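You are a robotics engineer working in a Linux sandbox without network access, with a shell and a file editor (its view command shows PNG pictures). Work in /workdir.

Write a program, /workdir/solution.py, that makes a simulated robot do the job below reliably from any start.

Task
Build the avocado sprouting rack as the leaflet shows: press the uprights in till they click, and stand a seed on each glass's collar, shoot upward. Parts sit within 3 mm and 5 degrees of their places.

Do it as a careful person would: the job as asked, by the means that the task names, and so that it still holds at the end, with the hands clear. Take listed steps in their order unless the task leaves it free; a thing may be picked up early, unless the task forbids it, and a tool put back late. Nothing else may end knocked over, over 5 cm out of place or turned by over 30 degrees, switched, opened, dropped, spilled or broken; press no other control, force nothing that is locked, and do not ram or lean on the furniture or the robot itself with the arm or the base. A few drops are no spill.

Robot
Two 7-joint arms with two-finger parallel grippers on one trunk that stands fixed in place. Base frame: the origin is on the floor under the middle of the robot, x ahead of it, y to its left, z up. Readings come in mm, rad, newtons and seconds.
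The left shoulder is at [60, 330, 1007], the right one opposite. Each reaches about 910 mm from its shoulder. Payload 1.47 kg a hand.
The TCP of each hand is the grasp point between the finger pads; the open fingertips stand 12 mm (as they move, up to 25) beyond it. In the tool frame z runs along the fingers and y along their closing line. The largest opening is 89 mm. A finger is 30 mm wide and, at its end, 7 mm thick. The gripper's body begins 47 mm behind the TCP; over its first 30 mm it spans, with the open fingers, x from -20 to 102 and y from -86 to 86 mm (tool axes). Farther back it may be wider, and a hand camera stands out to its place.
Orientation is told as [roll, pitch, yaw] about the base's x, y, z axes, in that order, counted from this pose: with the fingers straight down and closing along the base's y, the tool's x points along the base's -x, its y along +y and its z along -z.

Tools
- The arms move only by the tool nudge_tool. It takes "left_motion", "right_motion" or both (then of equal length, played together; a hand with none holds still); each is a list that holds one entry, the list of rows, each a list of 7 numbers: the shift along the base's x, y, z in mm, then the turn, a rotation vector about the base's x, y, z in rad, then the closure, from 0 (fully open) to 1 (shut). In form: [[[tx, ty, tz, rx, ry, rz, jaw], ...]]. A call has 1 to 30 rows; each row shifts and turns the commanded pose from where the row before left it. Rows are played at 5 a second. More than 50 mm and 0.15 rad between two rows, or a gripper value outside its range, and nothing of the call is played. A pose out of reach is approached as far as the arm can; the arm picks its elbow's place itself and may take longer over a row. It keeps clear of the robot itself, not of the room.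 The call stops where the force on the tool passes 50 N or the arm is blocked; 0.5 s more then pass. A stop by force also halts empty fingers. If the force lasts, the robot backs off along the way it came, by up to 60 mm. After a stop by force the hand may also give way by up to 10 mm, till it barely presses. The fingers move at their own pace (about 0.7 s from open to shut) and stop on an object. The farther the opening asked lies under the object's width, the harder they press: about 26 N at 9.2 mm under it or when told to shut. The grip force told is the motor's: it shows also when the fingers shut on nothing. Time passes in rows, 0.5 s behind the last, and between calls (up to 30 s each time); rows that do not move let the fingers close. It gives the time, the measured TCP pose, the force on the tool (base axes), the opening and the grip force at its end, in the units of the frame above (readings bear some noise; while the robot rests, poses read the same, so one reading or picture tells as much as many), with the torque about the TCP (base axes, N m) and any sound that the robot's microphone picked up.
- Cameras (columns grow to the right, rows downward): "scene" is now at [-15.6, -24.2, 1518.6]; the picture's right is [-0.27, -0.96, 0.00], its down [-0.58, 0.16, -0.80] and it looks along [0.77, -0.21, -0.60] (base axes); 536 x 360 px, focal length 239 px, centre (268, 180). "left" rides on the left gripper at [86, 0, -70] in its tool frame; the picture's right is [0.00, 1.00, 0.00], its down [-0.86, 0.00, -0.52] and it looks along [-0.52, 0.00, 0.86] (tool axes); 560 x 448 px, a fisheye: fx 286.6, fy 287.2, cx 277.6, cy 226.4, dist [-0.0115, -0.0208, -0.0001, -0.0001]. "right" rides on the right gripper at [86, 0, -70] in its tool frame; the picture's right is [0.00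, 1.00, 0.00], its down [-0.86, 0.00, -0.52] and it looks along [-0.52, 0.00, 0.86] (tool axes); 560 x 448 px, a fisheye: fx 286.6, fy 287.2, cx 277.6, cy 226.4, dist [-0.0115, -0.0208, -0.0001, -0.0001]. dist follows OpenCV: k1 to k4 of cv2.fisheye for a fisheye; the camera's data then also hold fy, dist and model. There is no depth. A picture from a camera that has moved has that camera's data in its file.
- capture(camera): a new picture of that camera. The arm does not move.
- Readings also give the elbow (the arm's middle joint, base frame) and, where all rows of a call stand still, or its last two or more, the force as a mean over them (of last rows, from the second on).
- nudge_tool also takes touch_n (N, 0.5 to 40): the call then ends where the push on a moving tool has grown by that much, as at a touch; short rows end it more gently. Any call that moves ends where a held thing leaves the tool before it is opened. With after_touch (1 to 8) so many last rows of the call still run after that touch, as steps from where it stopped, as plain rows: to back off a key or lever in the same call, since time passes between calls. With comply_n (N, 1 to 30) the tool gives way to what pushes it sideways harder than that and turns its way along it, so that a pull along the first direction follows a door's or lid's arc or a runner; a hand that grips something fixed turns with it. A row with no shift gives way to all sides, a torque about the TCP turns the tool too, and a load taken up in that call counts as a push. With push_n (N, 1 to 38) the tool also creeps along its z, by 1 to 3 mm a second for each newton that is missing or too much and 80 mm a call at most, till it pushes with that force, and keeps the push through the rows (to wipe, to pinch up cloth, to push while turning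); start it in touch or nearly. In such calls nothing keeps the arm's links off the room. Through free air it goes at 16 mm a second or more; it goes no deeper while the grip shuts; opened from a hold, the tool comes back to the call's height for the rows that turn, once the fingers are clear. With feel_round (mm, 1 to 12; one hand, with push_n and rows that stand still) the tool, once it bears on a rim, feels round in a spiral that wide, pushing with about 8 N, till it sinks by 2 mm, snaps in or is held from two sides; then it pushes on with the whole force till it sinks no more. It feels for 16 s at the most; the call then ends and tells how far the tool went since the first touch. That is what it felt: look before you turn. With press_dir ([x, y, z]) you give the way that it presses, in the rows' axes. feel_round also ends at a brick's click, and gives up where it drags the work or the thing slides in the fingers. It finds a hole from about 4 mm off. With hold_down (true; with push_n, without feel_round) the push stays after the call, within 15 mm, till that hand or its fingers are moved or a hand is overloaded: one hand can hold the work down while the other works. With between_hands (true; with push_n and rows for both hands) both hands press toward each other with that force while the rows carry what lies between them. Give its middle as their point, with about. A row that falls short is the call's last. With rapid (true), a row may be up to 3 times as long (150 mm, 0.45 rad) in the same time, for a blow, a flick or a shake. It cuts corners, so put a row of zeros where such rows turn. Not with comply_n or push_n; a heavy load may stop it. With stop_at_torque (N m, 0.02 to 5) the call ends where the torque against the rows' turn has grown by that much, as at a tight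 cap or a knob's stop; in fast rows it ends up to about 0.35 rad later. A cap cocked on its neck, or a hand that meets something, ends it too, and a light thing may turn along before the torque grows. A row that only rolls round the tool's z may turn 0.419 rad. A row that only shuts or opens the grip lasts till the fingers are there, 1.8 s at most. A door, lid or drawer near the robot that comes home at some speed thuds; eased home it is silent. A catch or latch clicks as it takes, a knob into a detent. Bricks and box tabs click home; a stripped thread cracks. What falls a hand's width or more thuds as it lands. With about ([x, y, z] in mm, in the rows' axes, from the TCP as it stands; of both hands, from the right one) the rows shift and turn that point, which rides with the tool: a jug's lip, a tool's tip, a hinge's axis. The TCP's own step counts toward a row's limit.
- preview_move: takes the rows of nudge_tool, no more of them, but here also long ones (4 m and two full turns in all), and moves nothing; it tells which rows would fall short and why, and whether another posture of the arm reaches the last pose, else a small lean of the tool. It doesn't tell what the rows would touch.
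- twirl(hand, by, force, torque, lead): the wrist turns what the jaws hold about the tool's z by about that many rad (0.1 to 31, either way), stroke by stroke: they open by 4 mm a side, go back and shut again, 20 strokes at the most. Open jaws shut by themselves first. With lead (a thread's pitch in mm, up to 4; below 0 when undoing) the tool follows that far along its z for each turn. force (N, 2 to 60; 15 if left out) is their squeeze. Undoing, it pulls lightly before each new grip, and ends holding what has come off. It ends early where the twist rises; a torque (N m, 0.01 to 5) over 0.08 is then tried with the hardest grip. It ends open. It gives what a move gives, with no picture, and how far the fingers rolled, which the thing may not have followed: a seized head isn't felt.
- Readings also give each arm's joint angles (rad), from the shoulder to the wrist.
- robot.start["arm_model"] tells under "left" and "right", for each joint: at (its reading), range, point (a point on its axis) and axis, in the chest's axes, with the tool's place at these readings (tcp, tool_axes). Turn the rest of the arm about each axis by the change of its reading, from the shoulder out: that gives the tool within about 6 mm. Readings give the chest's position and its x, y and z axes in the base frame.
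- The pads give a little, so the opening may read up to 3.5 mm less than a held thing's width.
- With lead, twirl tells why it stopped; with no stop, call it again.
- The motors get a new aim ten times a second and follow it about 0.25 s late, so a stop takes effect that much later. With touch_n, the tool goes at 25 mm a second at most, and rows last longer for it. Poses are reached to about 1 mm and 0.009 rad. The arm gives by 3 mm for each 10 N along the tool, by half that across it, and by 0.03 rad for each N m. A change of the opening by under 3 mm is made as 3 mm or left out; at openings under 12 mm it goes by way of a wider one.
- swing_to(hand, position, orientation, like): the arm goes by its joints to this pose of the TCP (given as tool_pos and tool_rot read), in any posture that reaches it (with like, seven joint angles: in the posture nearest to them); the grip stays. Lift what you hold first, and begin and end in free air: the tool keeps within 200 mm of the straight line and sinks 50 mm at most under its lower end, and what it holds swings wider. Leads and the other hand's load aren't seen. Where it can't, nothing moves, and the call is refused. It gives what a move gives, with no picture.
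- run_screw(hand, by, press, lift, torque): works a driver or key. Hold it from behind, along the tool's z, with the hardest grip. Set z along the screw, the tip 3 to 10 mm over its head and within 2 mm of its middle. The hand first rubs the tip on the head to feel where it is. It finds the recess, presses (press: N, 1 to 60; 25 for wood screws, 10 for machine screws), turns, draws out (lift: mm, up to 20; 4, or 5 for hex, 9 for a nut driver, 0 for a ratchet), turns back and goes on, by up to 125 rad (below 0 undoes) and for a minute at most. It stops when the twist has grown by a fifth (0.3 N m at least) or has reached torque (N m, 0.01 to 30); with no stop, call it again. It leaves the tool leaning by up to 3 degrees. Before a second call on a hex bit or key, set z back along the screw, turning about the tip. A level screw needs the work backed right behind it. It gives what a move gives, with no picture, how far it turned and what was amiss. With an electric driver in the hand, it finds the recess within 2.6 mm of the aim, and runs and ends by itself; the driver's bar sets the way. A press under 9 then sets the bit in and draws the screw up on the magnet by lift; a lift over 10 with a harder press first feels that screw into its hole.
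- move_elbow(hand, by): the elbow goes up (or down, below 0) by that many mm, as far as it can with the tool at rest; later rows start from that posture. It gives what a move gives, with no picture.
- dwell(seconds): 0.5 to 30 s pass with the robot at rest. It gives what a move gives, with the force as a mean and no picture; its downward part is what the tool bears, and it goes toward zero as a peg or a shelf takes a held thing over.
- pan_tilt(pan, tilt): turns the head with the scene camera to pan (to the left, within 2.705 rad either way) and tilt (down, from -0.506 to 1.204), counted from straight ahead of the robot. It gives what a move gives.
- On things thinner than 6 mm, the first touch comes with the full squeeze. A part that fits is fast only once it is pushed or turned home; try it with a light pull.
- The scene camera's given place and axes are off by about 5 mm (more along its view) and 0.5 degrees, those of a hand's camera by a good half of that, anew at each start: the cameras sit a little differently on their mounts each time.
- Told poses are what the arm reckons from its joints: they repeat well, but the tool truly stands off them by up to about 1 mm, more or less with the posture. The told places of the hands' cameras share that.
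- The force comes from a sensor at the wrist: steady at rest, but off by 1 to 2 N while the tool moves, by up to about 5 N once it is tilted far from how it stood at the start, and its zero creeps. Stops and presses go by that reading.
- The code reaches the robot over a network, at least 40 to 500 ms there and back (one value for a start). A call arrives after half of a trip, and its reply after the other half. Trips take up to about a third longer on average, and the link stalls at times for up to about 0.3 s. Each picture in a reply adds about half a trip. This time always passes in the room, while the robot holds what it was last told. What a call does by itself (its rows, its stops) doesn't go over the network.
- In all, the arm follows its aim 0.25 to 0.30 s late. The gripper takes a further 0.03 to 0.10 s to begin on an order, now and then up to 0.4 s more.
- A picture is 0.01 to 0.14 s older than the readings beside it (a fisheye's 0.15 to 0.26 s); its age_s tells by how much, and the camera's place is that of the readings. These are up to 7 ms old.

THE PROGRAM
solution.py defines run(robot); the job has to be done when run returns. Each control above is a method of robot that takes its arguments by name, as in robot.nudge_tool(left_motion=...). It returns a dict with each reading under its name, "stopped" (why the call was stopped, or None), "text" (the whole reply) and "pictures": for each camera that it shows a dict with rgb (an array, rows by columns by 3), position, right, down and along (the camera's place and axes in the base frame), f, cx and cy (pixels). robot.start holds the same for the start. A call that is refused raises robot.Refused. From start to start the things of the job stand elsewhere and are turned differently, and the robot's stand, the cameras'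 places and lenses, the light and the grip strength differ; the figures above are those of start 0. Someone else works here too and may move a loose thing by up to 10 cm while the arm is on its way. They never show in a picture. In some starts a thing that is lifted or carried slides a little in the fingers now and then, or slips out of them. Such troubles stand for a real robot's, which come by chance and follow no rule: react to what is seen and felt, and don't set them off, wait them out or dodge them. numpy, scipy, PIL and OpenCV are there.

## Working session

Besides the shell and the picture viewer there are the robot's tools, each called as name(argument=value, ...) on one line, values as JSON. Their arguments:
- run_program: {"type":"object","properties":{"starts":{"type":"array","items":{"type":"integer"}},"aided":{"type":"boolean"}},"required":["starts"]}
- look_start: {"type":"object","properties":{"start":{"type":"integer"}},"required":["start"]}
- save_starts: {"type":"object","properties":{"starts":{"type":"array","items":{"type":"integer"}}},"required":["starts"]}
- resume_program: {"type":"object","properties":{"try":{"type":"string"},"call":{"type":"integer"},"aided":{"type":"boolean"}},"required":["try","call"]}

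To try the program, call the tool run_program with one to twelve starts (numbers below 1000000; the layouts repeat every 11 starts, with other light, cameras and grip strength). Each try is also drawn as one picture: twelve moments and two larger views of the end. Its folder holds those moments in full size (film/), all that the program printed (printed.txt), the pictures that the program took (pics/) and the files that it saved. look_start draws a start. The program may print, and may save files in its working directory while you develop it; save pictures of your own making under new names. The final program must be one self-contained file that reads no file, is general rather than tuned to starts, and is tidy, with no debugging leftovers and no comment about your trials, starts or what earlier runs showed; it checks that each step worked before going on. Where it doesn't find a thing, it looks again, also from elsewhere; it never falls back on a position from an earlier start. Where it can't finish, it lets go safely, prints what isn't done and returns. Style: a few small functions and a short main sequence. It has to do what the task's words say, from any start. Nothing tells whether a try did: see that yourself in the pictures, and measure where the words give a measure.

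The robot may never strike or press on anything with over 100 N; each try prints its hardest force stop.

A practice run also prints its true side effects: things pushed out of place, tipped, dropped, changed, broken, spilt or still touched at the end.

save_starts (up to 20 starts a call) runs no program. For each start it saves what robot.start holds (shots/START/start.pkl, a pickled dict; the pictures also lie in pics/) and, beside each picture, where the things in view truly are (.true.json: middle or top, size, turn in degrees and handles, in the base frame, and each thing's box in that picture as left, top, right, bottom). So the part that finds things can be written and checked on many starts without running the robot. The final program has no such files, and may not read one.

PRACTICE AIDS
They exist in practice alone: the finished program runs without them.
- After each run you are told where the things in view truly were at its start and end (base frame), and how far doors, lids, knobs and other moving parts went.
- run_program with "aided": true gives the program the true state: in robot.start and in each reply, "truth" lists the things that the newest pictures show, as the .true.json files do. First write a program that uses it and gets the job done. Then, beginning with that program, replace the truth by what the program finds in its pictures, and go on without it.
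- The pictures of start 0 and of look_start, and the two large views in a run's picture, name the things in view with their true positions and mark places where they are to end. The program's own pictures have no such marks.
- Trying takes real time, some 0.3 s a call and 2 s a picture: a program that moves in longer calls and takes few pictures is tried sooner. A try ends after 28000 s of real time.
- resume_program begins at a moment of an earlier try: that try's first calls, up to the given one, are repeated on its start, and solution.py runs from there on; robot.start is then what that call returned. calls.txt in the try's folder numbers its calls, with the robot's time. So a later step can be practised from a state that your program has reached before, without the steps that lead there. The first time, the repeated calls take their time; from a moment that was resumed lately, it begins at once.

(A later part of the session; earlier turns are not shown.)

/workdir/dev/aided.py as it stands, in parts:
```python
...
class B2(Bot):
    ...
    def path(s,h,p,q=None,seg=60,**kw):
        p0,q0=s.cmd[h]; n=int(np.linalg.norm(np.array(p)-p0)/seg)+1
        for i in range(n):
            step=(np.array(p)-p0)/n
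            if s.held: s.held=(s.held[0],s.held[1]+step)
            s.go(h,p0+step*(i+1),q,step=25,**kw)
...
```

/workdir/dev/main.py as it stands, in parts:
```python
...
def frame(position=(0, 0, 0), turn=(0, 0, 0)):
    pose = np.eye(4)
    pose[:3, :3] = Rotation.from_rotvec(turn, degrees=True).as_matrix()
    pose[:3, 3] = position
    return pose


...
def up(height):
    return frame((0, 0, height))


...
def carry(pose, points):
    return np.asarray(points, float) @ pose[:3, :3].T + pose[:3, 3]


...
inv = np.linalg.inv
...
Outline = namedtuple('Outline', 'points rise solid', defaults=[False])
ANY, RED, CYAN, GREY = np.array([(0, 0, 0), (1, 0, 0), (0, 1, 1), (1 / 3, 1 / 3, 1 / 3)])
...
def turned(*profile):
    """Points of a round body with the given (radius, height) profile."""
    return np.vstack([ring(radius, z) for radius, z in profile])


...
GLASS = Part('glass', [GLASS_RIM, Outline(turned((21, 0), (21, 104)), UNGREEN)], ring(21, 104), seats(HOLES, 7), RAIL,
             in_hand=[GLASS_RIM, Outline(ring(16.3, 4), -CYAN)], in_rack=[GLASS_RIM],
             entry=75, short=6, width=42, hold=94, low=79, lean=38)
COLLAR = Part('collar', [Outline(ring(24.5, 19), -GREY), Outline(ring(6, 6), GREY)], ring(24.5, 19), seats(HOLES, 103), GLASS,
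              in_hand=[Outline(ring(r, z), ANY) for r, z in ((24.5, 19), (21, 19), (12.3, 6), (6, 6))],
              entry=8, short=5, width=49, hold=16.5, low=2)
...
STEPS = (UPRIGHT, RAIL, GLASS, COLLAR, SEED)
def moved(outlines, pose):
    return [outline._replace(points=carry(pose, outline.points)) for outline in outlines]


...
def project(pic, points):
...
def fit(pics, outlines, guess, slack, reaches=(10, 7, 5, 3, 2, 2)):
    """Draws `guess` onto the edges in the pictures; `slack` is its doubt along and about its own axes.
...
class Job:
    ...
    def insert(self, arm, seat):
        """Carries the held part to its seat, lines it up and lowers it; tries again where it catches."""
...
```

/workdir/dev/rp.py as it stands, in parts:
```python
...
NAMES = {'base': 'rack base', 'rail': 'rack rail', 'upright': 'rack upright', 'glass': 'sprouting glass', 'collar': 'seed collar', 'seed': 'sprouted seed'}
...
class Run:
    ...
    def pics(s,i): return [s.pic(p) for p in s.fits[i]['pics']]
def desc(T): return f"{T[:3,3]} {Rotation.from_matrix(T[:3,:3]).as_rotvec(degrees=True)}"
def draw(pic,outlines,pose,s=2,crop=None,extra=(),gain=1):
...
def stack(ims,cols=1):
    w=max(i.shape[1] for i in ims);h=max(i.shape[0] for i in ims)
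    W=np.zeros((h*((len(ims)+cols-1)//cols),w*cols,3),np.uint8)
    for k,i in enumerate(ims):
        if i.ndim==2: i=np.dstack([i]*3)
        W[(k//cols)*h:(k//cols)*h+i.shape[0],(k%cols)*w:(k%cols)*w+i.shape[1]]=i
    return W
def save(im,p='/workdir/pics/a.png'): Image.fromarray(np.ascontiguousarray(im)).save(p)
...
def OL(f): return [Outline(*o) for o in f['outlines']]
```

```bash
cd /workdir; grep -n "=== " runs/019_start2/log.txt | head -30; sed -n '/=== collar/,$p' runs/019_start2/log.txt | grep -v "^    fit" | cut -c1-200 | head -90
```

```text
20:=== upright seat [-150.    0.    8.] call 16
54:=== upright seat [150.   0.   8.] call 40
113:=== rail seat [ 0.  0. 70.] call 77
138:=== glass seat [-105.    0.    7.] call 92
164:=== glass seat [-35.   0.   7.] call 108
188:=== glass seat [35.  0.  7.] call 122
212:=== glass seat [105.   0.   7.] call 136
236:=== collar seat [105.   0. 103.] call 150
260:=== collar seat [ 35.   0. 103.] call 164
347:=== collar seat [ 35.   0. 103.] call 212
371:=== collar seat [-35.   0. 103.] call 226
394:=== collar seat [-105.    0.  103.] call 239
407:=== collar seat [-105.    0.  103.] call 251
421:=== collar seat [-105.    0.  103.] call 264
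435:=== collar seat [-105.    0.  103.] call 277
449:=== collar seat [-105.    0.  103.] call 290
=== collar seat [105.   0. 103.] call 150
PLAN right lean 22 take [ 666.6 -326.3  752.6] 0 put 30
  .151 323.3 l n18 d[-288.6  363.4  107.3]  -> [399.9, 469.7, 1019.7] F[0.1, 0.7, -0.6] w60.1 
  .152 327.4 r n15 d[ 261.9  143.9 -211.5]  -> [661.4, -326.8, 807.4] F[-0.1, 0.0, 0.3] w66.8 
  .154 329.3 r n3 d[-1.1  0.1 -5.8]  -> [660.4, -326.8, 801.9] F[0.2, -0.1, 0.4] w66.8 
  .155 331.2 r n5 d[  0.    0.  -20.9] touch -> [660.5, -327.3, 780.4] F[-0.1, 0.0, 0.2] w66.8 
  .157 333.9 r n1 d[0. 0. 0.]  -> [660.6, -327.2, 780.9] F[0.1, 0.0, 0.5] w48.8 
PICK collar err [-0.4  0.5 -1.9] tilt 0.0/1 true [666.0, -327.0, 764.0] yaw -91.0
  .158 338.8 r n20 d[-39.6 422.5 140.6]  -> [620.3, 96.3, 921.4] F[0.3, -0.7, -0.1] w48.8 
MEASURE collar 0.63 err [-1.7 -0.3 -2. ] tilt 0.5/1  | slid [-0.4 -0.5 -0.6] [-0. -0.  0.] | rack 0.97 err [-0.9 -0.8 -1.4] 
  .160 341.6 r n7 d[ 70.5  -0.3 -24.3]  -> [690.9, 95.7, 896.9] F[0.1, -0.4, 0.0] w48.8 
  .161 344.4 r n11 d[  0.    0.  -21.8] touch -> [690.9, 96.4, 884.4] F[0.2, -0.4, 1.3] w48.8 ['stopped in row 10 (right hand): the force on the tool changed by as much as was asked; the commanded pos
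LOWER True -0.1 [ 0.2 -0.4  1.3] err [-1.3 -0.1 -2. ] tilt 0.2/1 true [696.0, 99.0, 867.0] yaw -61.0
  .162 345.7 r n1 d[0. 0. 0.]  -> [690.8, 96.3, 884.3] F[0.2, -0.3, 0.3] w58.8 
  .163 346.9 r n2 d[ 0.  0. 37.]  -> [690.8, 96.0, 921.4] F[0.3, -0.9, 0.2] w58.8 
SEATED collar 0.74 [0.9 0.3 1.6] [-0.3  0.6 -0. ] err [-0.9 -0.8 -1.9] tilt 0.0/0 true [696.0, 99.0, 867.0] yaw -61.0
=== collar seat [ 35.   0. 103.] call 164
PLAN right lean 22 take [ 585.1 -325.9  752.6] 0 put 50
  .165 353.0 r n20 d[-111.  -421.6 -113.1]  -> [579.8, -326.3, 809.1] F[0.1, -0.1, 0.4] w66.8 
  .167 355.0 r n3 d[-1.7 -0.1 -6.2]  -> [577.9, -326.3, 803.0] F[0.2, -0.1, 0.6] w66.8 
  .168 356.9 r n5 d[  0.    0.  -21.2] touch -> [578.4, -326.3, 782.0] F[0.2, -0.1, 0.6] w66.8 
  .170 359.4 r n1 d[0. 0. 0.]  -> [578.1, -326.4, 781.6] F[0.4, 0.1, 0.4] w48.8 
PICK collar err [-0.5  1.  -1.9] tilt 0.0/1 true [584.0, -327.0, 764.0] yaw -90.0
  .171 363.9 r n18 d[ 43.7 349.9 141.3]  -> [622.3, 22.9, 923.7] F[-0.1, -0.5, -0.2] w48.8 
MEASURE collar 0.37 err [1.5 3.3 5.1] tilt 5.0/1  | slid [ 2.3 -0.2  7.9] [-0.  -4.8 -0. ] | rack 1.00 err [-0.2 -0.4 -1.4] 
  .173 366.5 r n6 d[ 68.3  -0.6 -32.5]  -> [690.3, 22.2, 890.9] F[0.4, -0.5, 0.4] w48.8 
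  .174 368.1 r n12 d[  0.    0.  -22.1] touch -> [690.5, 22.2, 890.9] F[0.3, -0.5, 0.8] w48.8 ['stopped in row 4 (right hand): the force on the tool changed by as much as was asked; the commanded pose
LOWER True 13.5 [ 0.3 -0.5  0.8] err [2.  3.9 3.7] tilt 0.3/4 true [693.0, 24.0, 875.0] yaw -45.0
  .175 369.5 r n3 d[ 0.   0.2 14.5]  -> [690.5, 22.6, 905.5] F[0.2, -0.4, -0.1] w48.8 
  .176 371.8 r n7 d[-70.   0.  10.]  -> [620.3, 22.1, 915.0] F[0.5, -0.8, 0.1] w48.8 
MEASURE collar 0.38 err [ 5.1  8.1 13. ] tilt 13.5/4  | slid [3.8 0.2 9.1] [ -0.  -13.6  -0. ] | rack 1.00 err [-0.5 -0.8 -1.4] 
  .178 374.9 r n8 d[ 66.9  -3.6 -31.3]  -> [688.2, 19.9, 892.1] F[-0.7, 0.1, 8.8] w48.8 
  .179 376.5 r n16 d[  0.    0.  -30.1] touch -> [688.1, 19.5, 892.3] F[0.0, 0.2, 1.1] w48.8 ['stopped in row 4 (right hand): the force on the tool changed by as much as was asked; the commanded pose 
LOWER True 21.3 [0.  0.2 1.1] err [ 7.4 10.6 10.5] tilt 0.5/17 true [688.0, 18.0, 876.0] yaw -45.0
  .180 377.9 r n3 d[-1.  -0.8  6.7]  -> [686.6, 18.3, 898.7] F[0.3, 0.1, -0.5] w48.8 
  .181 380.0 r n6 d[-69.8   0.1  10.1]  -> [616.2, 18.0, 908.7] F[0.1, -0.2, -0.4] w48.8 
MEASURE collar 0.36 err [ 7.6 10.7 11. ] tilt 1.5/17  | slid [0.4 0.2 0.1] [ 0.  -1.3  0. ] | rack 0.97 err [-0.2 -1.3 -1.4] 
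  .183 383.5 r n8 d[ 70.5   0.2 -24.8]  -> [687.8, 19.3, 892.0] F[0.1, 0.3, 7.9] w48.8 
  .184 384.9 r n15 d[  0.    0.  -29.9] touch -> [687.4, 19.0, 892.4] F[0.4, -0.1, 0.7] w48.8 ['stopped in row 3 (right hand): the force on the tool changed by as much as was asked; the commanded pose
LOWER True 21.3 [ 0.4 -0.1  0.7] err [ 7.7 10.7 10.5] tilt 0.4/18 true [687.0, 18.0, 876.0] yaw -45.0
  .185 386.4 r n3 d[-0.4 -0.3  6.7]  -> [686.0, 18.1, 898.3] F[0.1, -0.2, -0.3] w48.8 
  .186 389.6 r n6 d[-69.6  -0.7  10.2]  -> [616.6, 17.1, 908.7] F[0.3, -0.4, -0.5] w48.8 
MEASURE collar 0.36 err [ 9.1 12.1 13.1] tilt 0.9/18  | slid [1.7 0.1 2.4] [ 0. -1.  0.] | rack 0.94 err [-0.2 -1.4 -1.4] 
  .188 391.9 r n7 d[ 69.2  -2.1 -27. ]  -> [681.2, 15.1, 919.6] F[0.2, -0.5, -0.6] w48.8 ['right hand out of reach, approached as far as the arm can: row 3 (row 3: the arm is stretched; short by 5.0 m
  .189 395.9 r n30 d[  0.    0.  -59.6] touch -> [682.0, 15.4, 893.9] F[0.4, -0.1, 0.3] w48.8 ['stopped in row 16 (right hand): the force on the tool changed by as much as was asked; the commanded pos
LOWER True 24.9 [ 0.4 -0.1  0.3] err [ 8.4 12.4 12.1] tilt 0.3/19 true [682.0, 14.0, 878.0] yaw -45.0
  .190 397.8 r n3 d[5.2 0.6 3.1]  -> [685.4, 15.1, 895.9] F[0.1, -0.5, -0.4] w48.8 
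  .191 399.3 r n6 d[-69.7   1.   10.3]  -> [684.8, 13.8, 908.2] F[0.2, -0.5, -0.3] w48.8 ['right hand out of reach, approached as far as the arm can: row 1 (row 1: the arm is stretched; short by 12.0 
MEASURE collar 0.32 err [ 9.3 13.2 12.6] tilt 0.6/19  | slid [0.3 0.1 0.2] [ 0.  -0.5 -0. ] | rack 1.00 err [-0.7 -1.  -1.4] 
  .193 400.9 r n6 d[  0.1   2.8 -26.3]  -> [683.8, 14.0, 913.8] F[0.0, -0.2, -0.6] w48.8 ['right hand out of reach, approached as far as the arm can: row 1 (row 1: the arm is stretched; short by 6.0 m
  .194 404.4 r n27 d[  0.    0.  -53.9] touch -> [683.8, 13.9, 894.0] F[0.1, -0.1, 0.3] w48.8 ['stopped in row 13 (right hand): the force on the tool changed by as much as was asked; the commanded pos
LOWER True 25.1 [ 0.1 -0.1  0.3] err [ 9.4 13.2 12.4] tilt 0.8/19 true [683.0, 12.0, 878.0] yaw -45.0
  .195 405.9 r n3 d[1.1 2.6 2.9]  -> [682.8, 15.4, 896.1] F[-0.1, -0.2, -0.3] w48.8 
  .196 407.0 r n6 d[-67.    1.2  10.8]  -> [682.8, 15.4, 896.1] F[0.1, -0.3, -0.3] w48.8 ['right hand out of reach, approached as far as the arm can: row 1 (row 1: the arm is stretched; short by 24.0 
MEASURE collar 0.35 err [ 9.1 12.6 12.1] tilt 0.1/20  | slid [-0.3  0.1 -0.2] [ 0.   0.2 -0. ] | rack 0.92 err [-0.7 -1.2 -1.4] 
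  .198 408.8 r n6 d[  4.2   1.3 -14. ]  -> [680.9, 14.4, 907.1] F[0.2, -0.2, -0.4] w48.8 ['right hand out of reach, approached as far as the arm can: row 1 (row 1: the arm is stretched; short by 13.0 
  .199 411.6 r n24 d[  0.   0. -47.] touch -> [680.9, 14.5, 894.6] F[0.2, -0.5, 0.7] w48.8 ['stopped in row 10 (right hand): the force on the tool changed by as much as was asked; the commanded pose n
LOWER True 25.5 [ 0.2 -0.5  0.7] err [ 9.2 12.7 12.7] tilt 0.1/20 true [680.0, 13.0, 878.0] yaw -45.0
  .200 413.7 r n3 d[6.1 2.3 2.5]  -> [685.8, 14.9, 896.6] F[-0.1, -0.2, -0.4] w48.8 
  .201 414.8 r n18 d[-116.2 -341.8 -105.5]  -> [685.7, 14.9, 896.4] F[-0.1, 0.0, -0.5] w48.8 ['right hand out of reach, approached as far as the arm can: row 1 (row 1: the arm is stretched; short by 2
  .202 416.6 r n18 d[  0.   0. -35.] touch -> [685.4, 15.5, 893.6] F[0.2, -0.2, 0.5] w48.8 ['stopped in row 5 (right hand): the force on the tool changed by as much as was asked; the commanded pose no
LOWER True 23.2 [ 0.2 -0.2  0.5] err [ 8.7 12.7 12.7] tilt 0.2/20 true [685.0, 14.0, 877.0] yaw -45.0
  .203 417.8 r n1 d[0. 0. 0.]  -> [685.4, 15.5, 893.5] F[0.2, -0.3, 0.1] w59.5 
  .204 418.9 r n2 d[ 0.  0. 37.]  -> [684.6, 14.1, 902.3] F[-0.2, -0.3, 0.3] w59.5 ['right hand out of reach, approached as far as the arm can: row 1 (row 1: the arm is stretched; short by 10.0 m']
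PRINT Looking again: the collar does not go into its place.
  .205 420.4 r n3 d[ -1.1  -0.8 -11. ]  -> [683.2, 13.3, 891.6] F[0.1, -0.2, -0.1] w59.5 
  .206 423.8 r n13 d[   1.4 -300.5  111. ]  -> [683.7, -286.7, 1002.5] F[0.3, 0.0, 0.5] w88.4 
  .208 428.4 r n14 d[-284.4 -182.9   17.4]  -> [399.3, -469.2, 1019.9] F[0.1, -0.1, 0.2] w60.5 
  .209 432.6 l n14 d[ 264.1 -207.1  -17.3]  -> [663.6, 262.4, 1002.1] F[-0.9, 1.1, -0.4] w88.8 
  .211 435.8 l n8 d[ -59.8 -119.9    0.1]  -> [603.8, 142.9, 1002.9] F[-0.8, 1.6, -0.8] w88.8 
SURVEY collar [array([ 585.3, -240.8,  752.6]), array([ 667. , -241.6,  752.6]), array([589.6,  11.2, 752.6])]
=== collar seat [ 35.   0. 103.] call 212
PLAN right lean 22 take [ 585.3 -240.8  752.6] 10 put 50
  .213 441.6 l n16 d[-204.1  327.2   17.3]  -> [399.7, 470.3, 1019.2] F[-0.1, 0.4, -0.7] w60.1 
  .214 445.9 r n16 d[ 180.6  228.1 -211.6]  -> [580.2, -241.1, 808.9] F[0.0, -0.3, 0.3] w67.6 
  .216 447.9 r n3 d[-1.5 -0.7 -6.1]  -> [578.3, -241.8, 802.8] F[0.0, -0.1, 0.4] w67.6 
  .217 449.7 r n5 d[  0.    0.  -21.1] touch -> [578.9, -241.4, 781.9] F[0.0, -0.3, 0.2] w67.6 
  .219 452.2 r n1 d[0. 0. 0.]  -> [579.0, -241.5, 782.2] F[0.1, -0.2, 0.3] w48.4 
PICK collar err [-1.4 -0.2 -1.9] tilt 0.0/0 true [585.0, -241.0, 764.0] yaw -90.0
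  .220 456.1 r n15 d[ 42.2 266.7 141.9]  -> [620.7, 25.4, 923.4] F[-0.1, -0.4, -0.5] w48.4 
MEASURE collar 0.66 err [-1.4 -0.2 -1.2] tilt 0.2/0  | slid [-0.2  0.6  0.4] [ 0.   0.4 -0. ] | rack 1.00 err [-0.3 -0.8 -1.4] 
  .222 458.9 r n7 d[ 70.9  -0.  -25.5]  -> [691.5, 25.7, 897.6] F[0.2, -0.4, -0.1] w48.4 
  .223 461.4 r n11 d[  0.   0. -22.] touch -> [692.0, 26.1, 888.6] F[0.2, -0.4, 1.3] w48.4 ['stopped in row 8 (right hand): the force on the tool changed by as much as was asked; the commanded pose no
LOWER True 3.9 [ 0.2 -0.4  1.3] err [0.  0.6 1. ] tilt 0.5/4 true [695.0, 29.0, 868.0] yaw -50.0
  .224 462.6 r n1 d[0. 0. 0.]  -> [692.1, 26.2, 888.6] F[0.3, -0.8, 0.1] w59.5 
  .225 464.0 r n2 d[ 0.  0. 37.]  -> [691.0, 25.7, 925.4] F[0.3, -0.7, 0.5] w59.5 
SEATED collar 0.96 [1.  0.8 1.3] [-0.1  0.8 -0. ] err [-0.3 -0.8 -1.9] tilt 0.0/0 true [695.0, 29.0, 867.0] yaw -50.0
=== collar seat [-35.   0. 103.] call 226
PLAN right lean 10 take [ 667.  -241.6  752.6] 40 put 50
  .227 468.9 r n15 d[ -26.1 -267.8 -119. ]  -> [664.7, -242.2, 806.3] F[0.2, -0.5, 0.1] w67.6 
```

```bash
cd /workdir; cat > /tmp/a.py <<'E'
import sys; sys.path.insert(0,'/workdir/dev')
from rp import *
R=Run('019_start2')
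idx=[i for i,f in enumerate(R.fits) if f['who']=='measure' and f['part']=='collar']
ims=[]
for i in idx[::4][:3]+idx[::4][-2:-1]:
    f=R.fits[i]; p=R.pics(i)[0]
    print(i,[ (round(R.fits[i+k]['result'][1],2), desc(inv(f['guess'])@R.fits[i+k]['result'][0])) for k in range(4)])
    c=project(p,f['guess'][:3,3]).astype(int)
    crop=(c[0]-75,c[1]-75,c[0]+75,c[1]+75)
    ims+= [draw(p,None,None,3,crop),draw(p,OL(f),f['guess'],3,crop)]
save(stack(ims,4))
E
python3 /tmp/a.py
```

```text
75 [(np.float64(0.53), '[ 1.9 -0.5  8.9] [-0.  -2.4 -0. ]'), (np.float64(0.62), '[-0.6 -0.5 -1.1] [-0.   0.9 -0. ]'), (np.float64(0.61), '[-0.7 -0.5 -1.4] [-0.1  1.5 -0. ]'), (np.float64(0.63), '[-0.4 -0.5 -0.6] [-0. -0.  0.]')]
83 [(np.float64(0.33), '[ 1.8  0.  10.3] [ -0.  -10.6  -0. ]'), (np.float64(0.37), '[ 2.3 -0.2  7.9] [-0.  -4.8 -0. ]'), (np.float64(0.27), '[ 2.3 -0.1  9.4] [ -0.  -13.6  -0. ]'), (np.float64(0.32), '[ 3.9  0.  12.9] [ -0.  -16.6  -0. ]')]
88 [(np.float64(0.35), '[3.8 0.2 9.1] [ -0.  -13.6  -0. ]'), (np.float64(0.28), '[ 3.  -0.   5.6] [-0.  -6.5  0. ]'), (np.float64(0.28), '[ 1.9 -0.   4. ] [-0.  -3.7 -0. ]'), (np.float64(0.38), '[3.5 0.  8.2] [ -0.  -13.5  -0. ]')]
115 [(np.float64(0.66), '[-0.2  0.6  0.4] [ 0.   0.4 -0. ]'), (np.float64(0.66), '[-0.3  0.6  0.2] [ 0.   0.6 -0. ]'), (np.float64(0.65), '[-0.3  0.6 -0.1] [ 0.   1.1 -0. ]'), (np.float64(0.6), '[-0.3  0.6  0.1] [ 0.  -0.1 -0. ]')]
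```

View /workdir/pics/a.png

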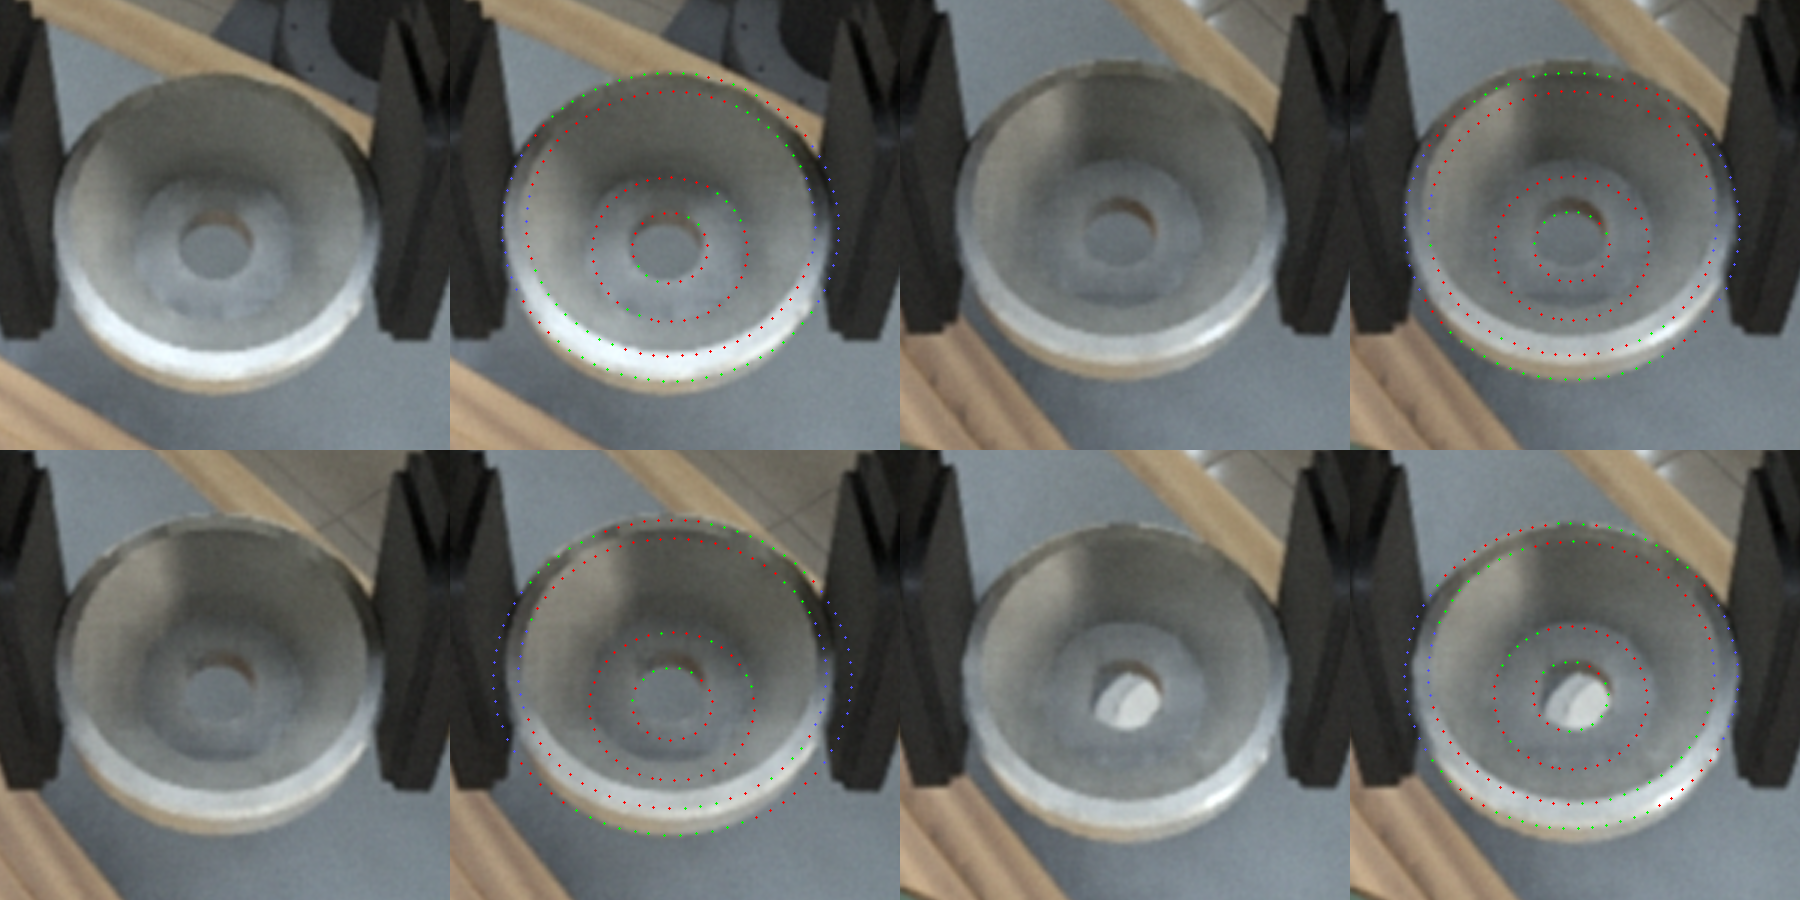

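```bash
cd /workdir; cat > /tmp/held.py <<'E'
import sys; sys.path.insert(0,'/workdir/dev')
from rp import *
def dataset(kind, runs=('017_start1','018_start1','019_start2','019_start3','019_start4','019_start5')):
    out=[]
    for r in runs:
        R=Run(r); seen=set(); anchor=None; prev=None
        for i,f in enumerate(R.fits):
            if f['who']=='pick': anchor=None
            if f['who']=='measure' and f['part']==kind:
                c=f['pics'][0]['call']
                if c in seen: continue
                seen.add(c); p=f['pics'][0]
                if 'grip' not in p: continue
                if anchor is None: anchor=p['grip']
                held=p['tool']@inv(anchor)
                T=[t for t in f['truth'] if t['name']==NAMES[kind]]
                t=min(T,key=lambda t:np.linalg.norm(np.array(t['centre'])-held[:3,3]))
                out.append(dict(run=r,i=i,pics=R.pics(i),held=held,truth=t))
    return out
if __name__=='__main__':
    D=dataset('collar'); print(len(D))
    import itertools,time
    part=COLLAR; pivot=up(part.hold)
    def trial(ol,label,show=False):
        res=[];t0=time.time()
        for d in D:
            gs=[d['held']@pivot@frame((dx,0,-dz),(0,t,0)) for dx,dz,t in itertools.product((0,-2,2),(0,4,8),(0,-6,6))]
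            fits=[fit(d['pics'],moved(ol,inv(pivot)),g,(3,0.4,3,0.3,4,0.4),(4,3,2,2)) for g in gs]
            seen,share=max(fits,key=lambda f:f[1])
            pose=seen@inv(pivot); err=carry(pose,(0,0,9.5))-d['truth']['centre']
            wrong=[s for P,s in fits if np.linalg.norm(P[:3,3]-seen[:3,3])>3]
            res.append((share,max(wrong,default=0),*err))
            if show: print(d['run'],d['i'],f"{share:.2f} wrong {max(wrong,default=0):.2f} err {err} tilt {np.degrees(np.arccos(pose[2,2])):.1f}/{d['truth']['tilt']} slid",desc(inv(d['held']@pivot)@seen))
        res=np.array(res); print(label,'share',res[:,0].mean().round(2),res[:,0].min().round(2),'margin',(res[:,0]-res[:,1]).mean().round(2),(res[:,0]-res[:,1]).min().round(2),'err',res[:,2:].mean(0),res[:,2:].std(0),f'{(time.time()-t0)/len(D):.2f}s')
    trial(part.in_hand,'old',True)
    for zl in (12,14,16):
        trial(part.in_hand+[Outline(turned((24.5,19),(24.5,zl)),ANY)],f'wall {zl}')
E
python3 /tmp/held.py
```

```text
27
018_start1 126 0.68 wrong 0.43 err [-0.4  0.4 -0.7] tilt 0.3/1 slid [-1.2 -0.3 -0.7] [-0.   0.2 -0. ]
018_start1 134 0.65 wrong 0.55 err [-1.4  1.  -0.1] tilt 0.5/1 slid [-0.7  0.9 -0. ] [ 0.   0.9 -0. ]
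018_start1 142 0.64 wrong 0.51 err [-1.1  0.6 -0.8] tilt 1.2/0 slid [-0.6  0.8  0.1] [ 0.   1.1 -0. ]
018_start1 150 0.67 wrong 0.50 err [-1.  -0.1 -0.1] tilt 0.6/0 slid [-0.3  1.3 -0.1] [0.1 0.6 0. ]
018_start1 155 0.70 wrong 0.41 err [-1.8  0.2 -1.1] tilt 0.3/1 slid [-0.6  1.3 -0.3] [ 0.1  0.9 -0. ]
018_start1 160 0.66 wrong 0.43 err [-0.7  0.6 -0.1] tilt 1.5/1 slid [0.1 1.3 0.2] [0.1 2.2 0. ]
019_start2 75 0.65 wrong 0.46 err [-1.8 -0.3 -2. ] tilt 0.2/1 slid [-0.4 -0.5 -0.7] [-0.   0.4 -0. ]
019_start2 83 0.67 wrong 0.45 err [-1.3 -0.2 -1.2] tilt 1.7/1 slid [-1.9 -0.2  1.6] [-0.  -1.5  0. ]
019_start2 88 0.60 wrong 0.44 err [-1.4 -0.1 -2. ] tilt 2.9/4 slid [-1.9 -0.4  1.7] [-0. -2. -0.]
019_start2 93 0.83 wrong 0.46 err [-0.6 -0.2 -0.2] tilt 17.3/17 slid [-1.5 -0.5  3. ] [-0.1 -0.8 -0. ]
019_start2 98 0.83 wrong 0.43 err [-0.5 -0.4  0.1] tilt 18.8/18 slid [-1.6 -0.5  3.2] [-0. -1. -0.]
019_start2 103 0.76 wrong 0.41 err [-0.4  0.5 -0. ] tilt 18.6/19 slid [-1.5 -0.3  3.7] [-0. -2.  0.]
019_start2 108 0.73 wrong 0.41 err [-0.5 -0.3 -0.2] tilt 19.8/20 slid [-1.6 -0.4  3.5] [-0.  -1.3 -0. ]
019_start2 115 0.67 wrong 0.43 err [-1.4 -0.2 -1.3] tilt 0.2/0 slid [-0.2  0.6  0.4] [ 0.   0.4 -0. ]
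019_start2 123 0.76 wrong 0.45 err [-0.7  0.2 -0.3] tilt 1.1/0 slid [0.5 0.2 1.6] [ 0. -1. -0.]
019_start3 75 0.58 wrong 0.38 err [-0.4 -0.7 -1.7] tilt 0.7/1 slid [-1.   0.4 -0.3] [ 0.   0.6 -0. ]
019_start3 83 0.70 wrong 0.43 err [ 0.5 -0.3 -0.4] tilt 1.2/1 slid [-1.4  0.7  0.6] [-0.   1.1 -0. ]
019_start3 91 0.66 wrong 0.39 err [ 1.  -0.1 -0.1] tilt 0.4/1 slid [0.2 0.3 1.3] [0.  0.1 0. ]
019_start3 99 0.64 wrong 0.39 err [-0.4 -0.6 -1.2] tilt 1.8/1 slid [-0.2 -0.1  0.2] [-0.   1.5 -0. ]
019_start4 75 0.68 wrong 0.45 err [-0.3  1.   0.7] tilt 0.4/1 slid [-0.1  0.5  1. ] [ 0.   0.1 -0. ]
019_start4 83 0.63 wrong 0.39 err [-0.7  1.1  0.6] tilt 0.7/1 slid [-0.5 -0.1  0.1] [-0.   0.8  0. ]
019_start4 91 0.61 wrong 0.37 err [-1.1  0.5  0.4] tilt 0.6/1 slid [-0.6 -0.5  0.4] [-0.1  0.6  0. ]
019_start4 99 0.59 wrong 0.47 err [-0.   0.8  0.9] tilt 0.0/0 slid [ 0.2 -0.5  0.8] [-0.   0.1  0. ]
019_start5 127 0.56 wrong 0.42 err [ 1.1 -0.4 -0.7] tilt 1.6/0 slid [-0.2  0.2 -0.3] [-0.  -1.6 -0. ]
019_start5 135 0.56 wrong 0.36 err [ 0.5 -0.8 -0.9] tilt 1.0/1 slid [-0.6 -0.2 -0.1] [ 0.  -1.1  0. ]
019_start5 143 0.65 wrong 0.40 err [-0.1  0.1  0.4] tilt 1.1/1 slid [-0.5 -0.3  0.5] [ 0.  -0.9  0. ]
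019_start5 151 0.66 wrong 0.42 err [ 0.4 -0.2  1. ] tilt 0.8/1 slid [ 0.2 -0.1  0.6] [ 0.  -0.6 -0. ]
old share 0.67 0.56 margin 0.24 0.09 err [-0.5  0.1 -0.4] [0.8 0.5 0.8] 0.17s
wall 12 share 0.59 0.5 margin 0.12 0.04 err [-0.6  0.  -0.8] [0.7 0.5 0.9] 0.20s
wall 14 share 0.6 0.53 margin 0.13 0.03 err [-0.8 -0.3 -1.4] [0.8 0.5 0.9] 0.20s
wall 16 share 0.63 0.57 margin 0.14 0.01 err [-0.7 -0.  -0.8] [0.8 0.6 1.2] 0.19s
```

```bash
cd /workdir; cat > /tmp/held2.py <<'E'
import sys; sys.path.insert(0,'/tmp')
from held import *
import itertools,time
rng=np.random.default_rng(0)
def solve(part,pics,held,G,slack,reaches):
    pivot=up(part.hold); ol=moved(part.in_hand,inv(pivot))
    gs=[held@pivot@frame((dx,0,-dz),(0,t,0)) for dx,dz,t in G]
    fits=[fit(pics,ol,g,slack,reaches) for g in gs]
    seen,share=max(fits,key=lambda f:f[1]+0.03*(f is fits[0]))
    return seen@inv(pivot),share
G27=list(itertools.product((0,-2,2),(0,4,8),(0,-6,6)))
G45=list(itertools.product((0,-2,2),(0,4,8),(0,-4,4,-8,8)))
for part in [p for p in STEPS if p.name in sys.argv[1:]]:
    D=dataset(part.name)[::2 if part.round else 1]
    for G,slack,reaches in ((G27,(3,0.4,3,0.3,4,0.4),(4,3,2,2)),(G27,(3,0.4,3,0.3,4,0.4),(7,4,3,2,2))):
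        rng=np.random.default_rng(0); rows=[]; t0=time.time()
        for d in D:
            ref,share=solve(part,d['pics'],d['held'],G,slack,reaches)
            e0=carry(ref,(0,0,part.top/2))-d['truth']['centre']
            pivot=up(part.hold)
            for k in range(2):
                s=frame((rng.uniform(-2,2),0,-rng.uniform(0,11)),(0,rng.uniform(-8,8),0))
                P,sh=solve(part,d['pics'],ref@pivot@inv(s)@inv(pivot),G,slack,reaches)
                e=inv(ref)@P
                rows.append((share,sh,np.linalg.norm(e[:2,3]),abs(e[2,3]),np.degrees(np.arccos(min(1,e[2,2]))),*e0))
        rows=np.array(rows)
        print(part.name,len(D),reaches,'share min',rows[:,0].min().round(2),rows[:,1].min().round(2),'foot xy med/max',np.median(rows[:,2]).round(2),np.sort(rows[:,2])[-3:],'z',np.sort(rows[:,3])[-3:],'tilt',np.sort(rows[:,4])[-3:],'err',rows[:,5:].mean(0),np.abs(rows[:,5:]).max(0),f'{(time.time()-t0)/len(D)/3:.2f}s')
E
python3 /tmp/held2.py upright rail glass collar seed
```

```text
upright 20 (4, 3, 2, 2) share min 0.64 0.63 foot xy med/max 0.16 [0.6 0.6 0.7] z [0.6 0.6 0.8] tilt [1.5 1.7 1.7] err [-0.  -0.4  1.2] [1.5 1.5 2. ] 0.36s
upright 20 (7, 4, 3, 2, 2) share min 0.64 0.63 foot xy med/max 0.16 [0.7 0.7 0.8] z [0.7 0.8 1.1] tilt [1.4 2.  2.4] err [-0.  -0.4  1.2] [1.5 1.5 2.2] 0.51s
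rail 5 (4, 3, 2, 2) share min 0.34 0.35 foot xy med/max 0.03 [0.1 0.9 0.9] z [0.3 0.7 0.7] tilt [0.1 1.5 1.5] err [-0.6  0.1 -0.2] [1.5 0.5 1. ] 0.34s
rail 5 (7, 4, 3, 2, 2) share min 0.34 0.35 foot xy med/max 0.03 [0.  0.2 0.2] z [0.1 0.1 0.1] tilt [0.  0.1 0.1] err [-0.7  0.2 -0.4] [2.3 0.5 1. ] 0.46s
glass 20 (4, 3, 2, 2) share min 0.6 0.57 foot xy med/max 0.07 [3.5 3.8 7.8] z [1.1 1.3 2.7] tilt [1.8 1.8 3.8] err [-0.7  0.9 -0.9] [2.4 3.6 1.9] 0.12s
glass 20 (7, 4, 3, 2, 2) share min 0.61 0.56 foot xy med/max 0.07 [3.4 7.3 7.9] z [0.9 2.4 2.9] tilt [1.7 3.3 3.6] err [-0.6  0.7 -0.8] [2.3 3.6 2.6] 0.15s
collar 14 (4, 3, 2, 2) share min 0.54 0.55 foot xy med/max 0.32 [0.6 0.8 1.4] z [0.9 1.3 1.6] tilt [1.2 1.2 2.4] err [-0.5  0.1 -0.4] [1.8 1.3 2. ] 0.17s
collar 14 (7, 4, 3, 2, 2) share min 0.54 0.56 foot xy med/max 0.27 [1.  1.1 1.9] z [1.2 1.4 2. ] tilt [1.7 1.7 2.8] err [-0.5  0.1 -0.4] [1.8 1.3 2. ] 0.23s
seed 8 (4, 3, 2, 2) share min 0.5 0.68 foot xy med/max 0.22 [0.4 1.4 1.5] z [1.3 1.6 2.1] tilt [2.5 3.1 3.2] err [-0.3 -0.  -2.5] [1.5 0.8 3.9] 0.12s
seed 8 (7, 4, 3, 2, 2) share min 0.66 0.68 foot xy med/max 0.2 [0.5 0.7 0.8] z [1.2 1.4 1.7] tilt [2.3 2.4 2.5] err [-0.5 -0.  -2.4] [2.4 0.4 5. ] 0.15s
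```

```bash
cd /workdir; cat > /tmp/held3.py <<'E'
import sys; sys.path.insert(0,'/tmp'); sys.argv=sys.argv[:1]
from held2 import *
part=GLASS; D=dataset('glass',('018_start1','019_start2','019_start3','019_start4','019_start5')); pivot=up(part.hold)
ims=[]
for d in D:
    ol=moved(part.in_hand,inv(pivot))
    fits=[fit(d['pics'],ol,d['held']@pivot@frame((dx,0,-dz),(0,t,0)),(3,0.4,3,0.3,4,0.4),(7,4,3,2,2)) for dx,dz,t in itertools.product((0,-2,2),(0,4,8),(0,-3,3,-6,6,-9,9))]
    fits.sort(key=lambda f:-f[1]); b=fits[0]; P=b[0]@inv(pivot)
    wrong=[f for f in fits if np.linalg.norm((f[0]@inv(pivot))[:2,3]-P[:2,3])>2]
    print(d['run'],d['i'],f'{b[1]:.2f}',desc(inv(d['held']@pivot)@b[0]),'err',carry(P,(0,0,52))-d['truth']['centre'],d['truth']['tilt'],'| wrong',f'{wrong[0][1]:.2f}',desc(inv(b[0])@wrong[0][0]))
    if b[1]-wrong[0][1]<0.12 and len(ims)<8:
        p=d['pics'][0]; c=project(p,carry(P,(0,0,70))).astype(int); crop=(c[0]-75,max(0,c[1]-75),c[0]+75,c[1]+75)
        ims+=[draw(p,None,None,3,crop),draw(p,ol,b[0],3,crop)]
if ims: save(stack(ims,4))
E
python3 /tmp/held3.py
```

```text
018_start1 37 0.97 [-0.2 -0.6 -0.1] [-0.3 -0.1 -0. ] err [-0.2  1.1 -0.7] 0 | wrong 0.66 [-0.3  0.1 -0.4] [0.3 1.9 0. ]
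018_start1 45 0.78 [-1.   0.1 -0.9] [-0.2  0.3 -0. ] err [-0.7  1.1 -0.8] 0 | wrong 0.65 [-0.4  0.1 -0.6] [0.3 1.6 0. ]
018_start1 53 0.65 [-0.3 -0.  -0.1] [-0.1  0.5 -0. ] err [-1.3  1.5 -0. ] 0 | wrong 0.59 [1.6 0.  2.3] [ 0.2 -3.4  0. ]
018_start1 58 0.65 [-0.7  0.  -1.5] [ 0.   2.5 -0. ] err [-2.1  2.7 -1.5] 4 | wrong 0.64 [ 0.9 -0.   1.5] [ 0.1 -1.9 -0. ]
018_start1 63 0.62 [-1.  -0.1 -1.7] [ 0.1  2.6 -0. ] err [-1.5  2.2 -2.5] 18 | wrong 0.60 [ 0.8 -0.1  1.3] [-0.1 -1.8  0. ]
018_start1 71 0.62 [-2.2  0.5 -1.7] [-0.2  2.2 -0. ] err [-2.2  3.6 -1.8] 1 | wrong 0.61 [ 2.5 -0.   4. ] [ 0.2 -5.1  0. ]
018_start1 76 0.63 [-1.3  0.4 -0.8] [-0.   0.5 -0. ] err [-0.9  1.3 -0.3] 3 | wrong 0.61 [-0.9  0.  -1.3] [ 0.1  1.8 -0. ]
018_start1 81 0.58 [0.6 0.2 1.6] [ 0.1 -2.1  0. ] err [ 1.8 -1.3  2.1] 5 | wrong 0.58 [-1.7  0.  -2.2] [-0.2  3.   0. ]
018_start1 86 0.63 [-1.4  0.5 -0.9] [-0.1  1.2  0. ] err [-1.2  1.7 -0.3] 1 | wrong 0.62 [-0.7 -0.1 -1.1] [-0.1  1.4 -0. ]
018_start1 91 0.63 [-1.8  0.3 -1.5] [-0.   3.3 -0. ] err [-2.1  3.  -0.8] 4 | wrong 0.62 [ 0.5 -0.   0.9] [ 0.  -1.3  0. ]
018_start1 96 0.67 [-1.6  0.5 -1.6] [ 0.1  4.9 -0. ] err [-2.3  3.6 -0.6] 6 | wrong 0.64 [ 0.7 -0.   1.2] [-0.1 -1.9  0. ]
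018_start1 103 0.63 [-1.1  0.4 -0.3] [-0.2  0.8  0. ] err [-0.9  2.3 -0.2] 1 | wrong 0.62 [-0.8 -0.1 -1.1] [-0.   1.4  0. ]
018_start1 108 0.64 [-1.7  0.5 -1. ] [ 0.1  2.5 -0. ] err [-2.   3.4 -0.8] 3 | wrong 0.59 [ 0.8 -0.   1.2] [-0.1 -1.9 -0. ]
018_start1 113 0.65 [-1.2  0.4 -0.5] [-0.   2.1 -0. ] err [-1.1  1.8  0.1] 5 | wrong 0.62 [-0.6  0.  -0.9] [-0.   1.4 -0. ]
018_start1 118 0.64 [-1.1  0.5 -0.7] [ 0.1  2.7 -0. ] err [-1.3  2.1 -1. ] 6 | wrong 0.61 [-0.6 -0.  -1. ] [-0.1  1.4 -0. ]
019_start2 43 0.94 [-1.4  0.6 -5.2] [ 0.  -1.5 -0. ] err [-0.6  0.6 -0.6] 2 | wrong 0.68 [-0.3 -0.  -0.3] [-0.1  2.4 -0. ]
019_start2 51 0.89 [0.2 0.8 0.1] [-0.3  0.1 -0. ] err [-0.8  0.5 -1.4] 1 | wrong 0.68 [-0.3  0.1 -0.1] [0.2 2.7 0. ]
019_start2 59 0.91 [ 0.3 -0.1  0.2] [0. 0. 0.] err [-1.1 -0.5 -1.4] 0 | wrong 0.62 [-0.3  0.  -0.3] [0.1 2.6 0. ]
019_start2 67 0.87 [0.  0.1 0.1] [-0.1  0.2 -0. ] err [-0.9  0.6 -0.8] 0 | wrong 0.63 [-0.3 -0.1 -0.4] [-0.2  2.3 -0. ]
019_start3 43 0.96 [-0.1 -0.3  0.2] [0.2 0.  0. ] err [-0.3  0.9 -1.4] 0 | wrong 0.67 [-0.3 -0.1 -0.3] [-0.3  2.4 -0. ]
019_start3 51 0.94 [0.2 0.3 0.3] [-0.1 -0.1  0. ] err [-0.5  0.8 -0.5] 0 | wrong 0.66 [-0.3 -0.  -0.4] [ 0.   2.6 -0. ]
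019_start3 59 0.95 [ 0.3 -0.1  0.3] [0.1 0.  0. ] err [ 0.   0.2 -1.5] 0 | wrong 0.72 [-0.3  0.  -0.4] [0.2 2.4 0. ]
019_start3 67 0.97 [ 0.4 -0.4  0.5] [ 0.3  0.  -0. ] err [ 0.4  0.7 -0.6] 0 | wrong 0.69 [-0.3 -0.1 -0.5] [-0.5  2.5  0. ]
019_start4 43 0.91 [-0.5  1.  -1.1] [-0.5  0.1  0. ] err [-1.4 -0.6 -2.2] 1 | wrong 0.70 [-0.4  0.1 -0.7] [ 0.4  2.8 -0. ]
019_start4 51 0.90 [-0.1  1.1 -2. ] [-0.2  0.1 -0. ] err [-1.2 -1.  -2.1] 1 | wrong 0.68 [-0.3 -0.  -0.6] [-0.   2.3 -0. ]
019_start4 59 0.84 [-0.1  0.9 -1.4] [-0.2  0.2 -0. ] err [-0.6 -0.4 -1.8] 1 | wrong 0.66 [-0.4 -0.  -0.7] [0.  2.3 0. ]
019_start4 67 0.92 [-0.4  0.7 -1.8] [-0.   0.1 -0. ] err [-1.3 -0.8 -1.8] 0 | wrong 0.65 [-0.3 -0.1 -0.4] [-0.2  2.2  0. ]
019_start5 52 0.79 [-0.1  0.3 -0.7] [-0.   0.5 -0. ] err [ 0.3  0.6 -0.9] 0 | wrong 0.60 [ 0.4 -0.   0.7] [-0.1 -3.5 -0. ]
019_start5 57 0.82 [-0.3  0.4 -1.7] [-0.  -0.6 -0. ] err [ 0.1 -0.  -1.4] 1 | wrong 0.77 [-0.2  0.  -0.3] [0.2 1.3 0. ]
019_start5 65 0.77 [-0.5 -0.6 -0.8] [0.3 0.  0. ] err [-0.4  0.2 -0.9] 0 | wrong 0.70 [-0.2  0.  -0.1] [0.  1.4 0. ]
019_start5 70 0.75 [-0.4 -0.6 -0.9] [0.3 0.2 0. ] err [-0.2 -0.1 -1.4] 0 | wrong 0.65 [ 0.4 -0.1  0.9] [-0.3 -3.4 -0. ]
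019_start5 78 0.78 [-0.1 -0.5 -0.9] [0.3 0.  0. ] err [ 0.6  0.1 -1. ] 0 | wrong 0.67 [-0.2 -0.  -0.2] [-0.1  1.4 -0. ]
019_start5 83 0.75 [-0.2 -0.5 -0.8] [ 0.2  0.1 -0. ] err [-0.3  0.3 -1.3] 0 | wrong 0.67 [-0.3 -0.  -0.5] [-0.1  2.1  0. ]
019_start5 91 0.77 [ 0.2 -0.  -0.4] [ 0.1 -0.2  0. ] err [-0.   0.1 -1. ] 0 | wrong 0.57 [ 0.8 -0.1  1.3] [-0.2 -6.4 -0. ]
019_start5 99 0.79 [-0.1  0.1 -0.7] [ 0.1 -0.3  0. ] err [ 0.6 -0.2 -0.7] 0 | wrong 0.69 [-0.2 -0.  -0.2] [-0.1  1.2 -0. ]
019_start5 104 0.81 [-0.3  0.1 -0.6] [ 0.1 -0.1  0. ] err [-0.2  0.3 -0.8] 0 | wrong 0.68 [-0.2 -0.  -0.2] [-0.2  1.9 -0. ]
019_start5 109 0.77 [-0.1  0.1 -0.6] [ 0.1 -0.1  0. ] err [ 0.3 -0.3 -0.7] 0 | wrong 0.72 [-0.1 -0.1 -0.3] [-0.2  1.1 -0. ]
019_start5 114 0.78 [-0.2  0.2 -0.7] [ 0.1  0.1 -0. ] err [ 0.2  0.7 -1. ] 0 | wrong 0.58 [ 0.8 -0.1  1.7] [-0.2 -6.4  0. ]
019_start5 119 0.80 [-0.2  0.2 -0.5] [ 0.1  0.1 -0. ] err [-0.1  0.3 -0.6] 0 | wrong 0.72 [-0.2  0.  -0.3] [-0.   1.5  0. ]
```

```bash
cd /workdir; grep -nE "^ *(19[89]|20[01]) " runs/019_start5/calls.txt; cat > solution.py <<'E'
import numpy as np
def run(robot):
    def show(r):
        print(r['text'][:330].replace('\n',' | ')); print(r['left_tool_pos'],r['left_ft_force'],r['left_gripper_width'])
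        for t in r.get('truth') or []:
            if t['name'] in('rack base','rack rail') or (t['name']=='sprouting glass' and abs(t['centre'][1]-75)<10): print('  ',t['name'],t['centre'],t['yaw'],t['tilt'])
    print(robot.start['left_tool_pos'])
    r=robot.nudge_tool(left_motion=[[[0,0,0,0,0,0,1]]*3],push_n=8,feel_round=3,press_dir=[0,0,-1]); show(r)
    r=robot.capture(camera='left'); 
    for t in r.get('truth') or []:
        if t['name'] in('rack base','rack rail') or (t['name']=='sprouting glass' and abs(t['centre'][1]-75)<10): print('  ',t['name'],t['centre'],t['yaw'],t['tilt'])
    r=robot.nudge_tool(left_motion=[[[0,0,-2,0,0,0,1]]*10],touch_n=4); show(r)
E
```

```text
198:198 395.4 s nudge_tool
199:199 402.1 s nudge_tool
200:200 404.3 s nudge_tool
201:201 406.5 s nudge_tool
```

resume_program(try="runs/019_start5", call=200, aided=true)

```text
start 5: the program ran to its end; ended at 424 s after 3 calls; force stops 0; side effects: sr glass0 is still touched; picture: runs/020_start5/film.png
truly, at the start (base frame, mm): rack base middle [703.0, -30.0, 764.0], turned -87.0 degrees; sprouting glass middle [686.0, 209.0, 806.0], turned -87.0 degrees; sprouting glass middle [681.0, 289.0, 806.0], turned -87.0 degrees; sprouting glass middle [765.0, 214.0, 806.0], turned -87.0 degrees; sprouting glass middle [761.0, 293.0, 806.0], turned -87.0 degrees; rack rail middle [593.0, -36.0, 760.0], turned -87.0 degrees; seed collar middle [605.0, -270.0, 763.0], turned -87.0 degrees; sprouted seed middle [761.0, -262.0, 785.0], turned -87.0 degrees; seed collar middle [610.0, -355.0, 763.0], turned -87.0 degrees; sprouted seed middle [765.0, -332.0, 785.0], turned -37.0 degrees; seed collar middle [687.0, -266.0, 763.0], turned -87.0 degrees; sprouted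 seed middle [829.0, -259.0, 785.0], turned 13.0 degrees; seed collar middle [692.0, -351.0, 763.0], turned -87.0 degrees; sprouted seed middle [833.0, -329.0, 785.0], turned 63.0 degrees; rack upright middle [585.0, 276.0, 800.0], turned -87.0 degrees; rack upright middle [588.0, 212.0, 800.0], turned -87.0 degrees
truly, at the end (base frame, mm): rack base middle [703.0, -30.0, 764.0], turned -87.0 degrees; sprouting glass middle [696.0, 76.0, 814.0], turned -124.0 degrees; sprouting glass middle [706.0, -65.0, 813.0], turned -124.0 degrees; sprouting glass middle [702.0, 5.0, 813.0], turned -104.0 degrees; sprouting glass middle [710.0, -135.0, 813.0], turned -119.0 degrees; rack rail middle [703.0, -30.0, 830.0], turned -87.0 degrees; seed collar middle [605.0, -270.0, 763.0], turned -87.0 degrees; sprouted seed middle [761.0, -262.0, 785.0], turned -87.0 degrees; seed collar middle [610.0, -355.0, 763.0], turned -87.0 degrees; sprouted seed middle [765.0, -332.0, 785.0], turned -37.0 degrees; seed collar middle [687.0, -266.0, 763.0], turned -87.0 degrees; sprouted seed middle [829.0, -259.0, 785.0], turned 13.0 degrees; seed collar middle [692.0, -351.0, 763.0], turned -87.0 degrees; sprouted seed middle [833.0, -329.0, 785.0], turned 63.0 degrees; rack upright middle [695.0, 120.0, 803.0], turned -87.0 degrees; rack upright middle [711.0, -180.0, 803.0], turned -87.0 degrees
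[692.1, 82.0, 878.1]
t: 422.1 | left_tool_pos: [688.1, 83.4, 868.2] | left_tool_rot: [-0.012, 0.682, 2.307] | left_ft_force: [3.8, -2.9, 7.0] | left_mean force: [-0.57, -1.38, 6.29] | left_wrist_torque: [0.04, -0.13, 0.1] | left_gripper_width: 42.1 | left_grasp_force: 27.6 | left_joint angles: [0.632, 0.553, -0.321, 1.794, 1.241, 0.442, -1.484] | left_elbow: [228.0, 
[688.1, 83.4, 868.2] [3.8, -2.9, 7.0] 42.1
   rack base [703.0, -30.0, 764.0] -87.0 0
   sprouting glass [696.0, 76.0, 814.0] -125.0 1
   rack rail [703.0, -30.0, 830.0] -87.0 0
   rack base [703.0, -30.0, 764.0] -87.0 0
   sprouting glass [696.0, 76.0, 814.0] -125.0 1
   rack rail [703.0, -30.0, 830.0] -87.0 0
t: 423.6 | left_tool_pos: [688.6, 83.1, 868.2] | left_tool_rot: [-0.011, 0.676, 2.316] | left_ft_force: [0.5, -1.8, 0.0] | left_wrist_torque: [0.19, 0.07, 0.07] | left_gripper_width: 42.1 | left_grasp_force: 27.8 | left_joint angles: [0.637, 0.555, -0.325, 1.791, 1.223, 0.44, -1.457] | left_elbow: [228.0, 226.0, 1229.9] | right_tool_pos: [400.1, 
[688.6, 83.1, 868.2] [0.5, -1.8, 0.0] 42.1
   rack base [703.0, -30.0, 764.0] -87.0 0
   sprouting glass [696.0, 76.0, 814.0] -124.0 1
   rack rail [703.0, -30.0, 830.0] -87.0 0
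```

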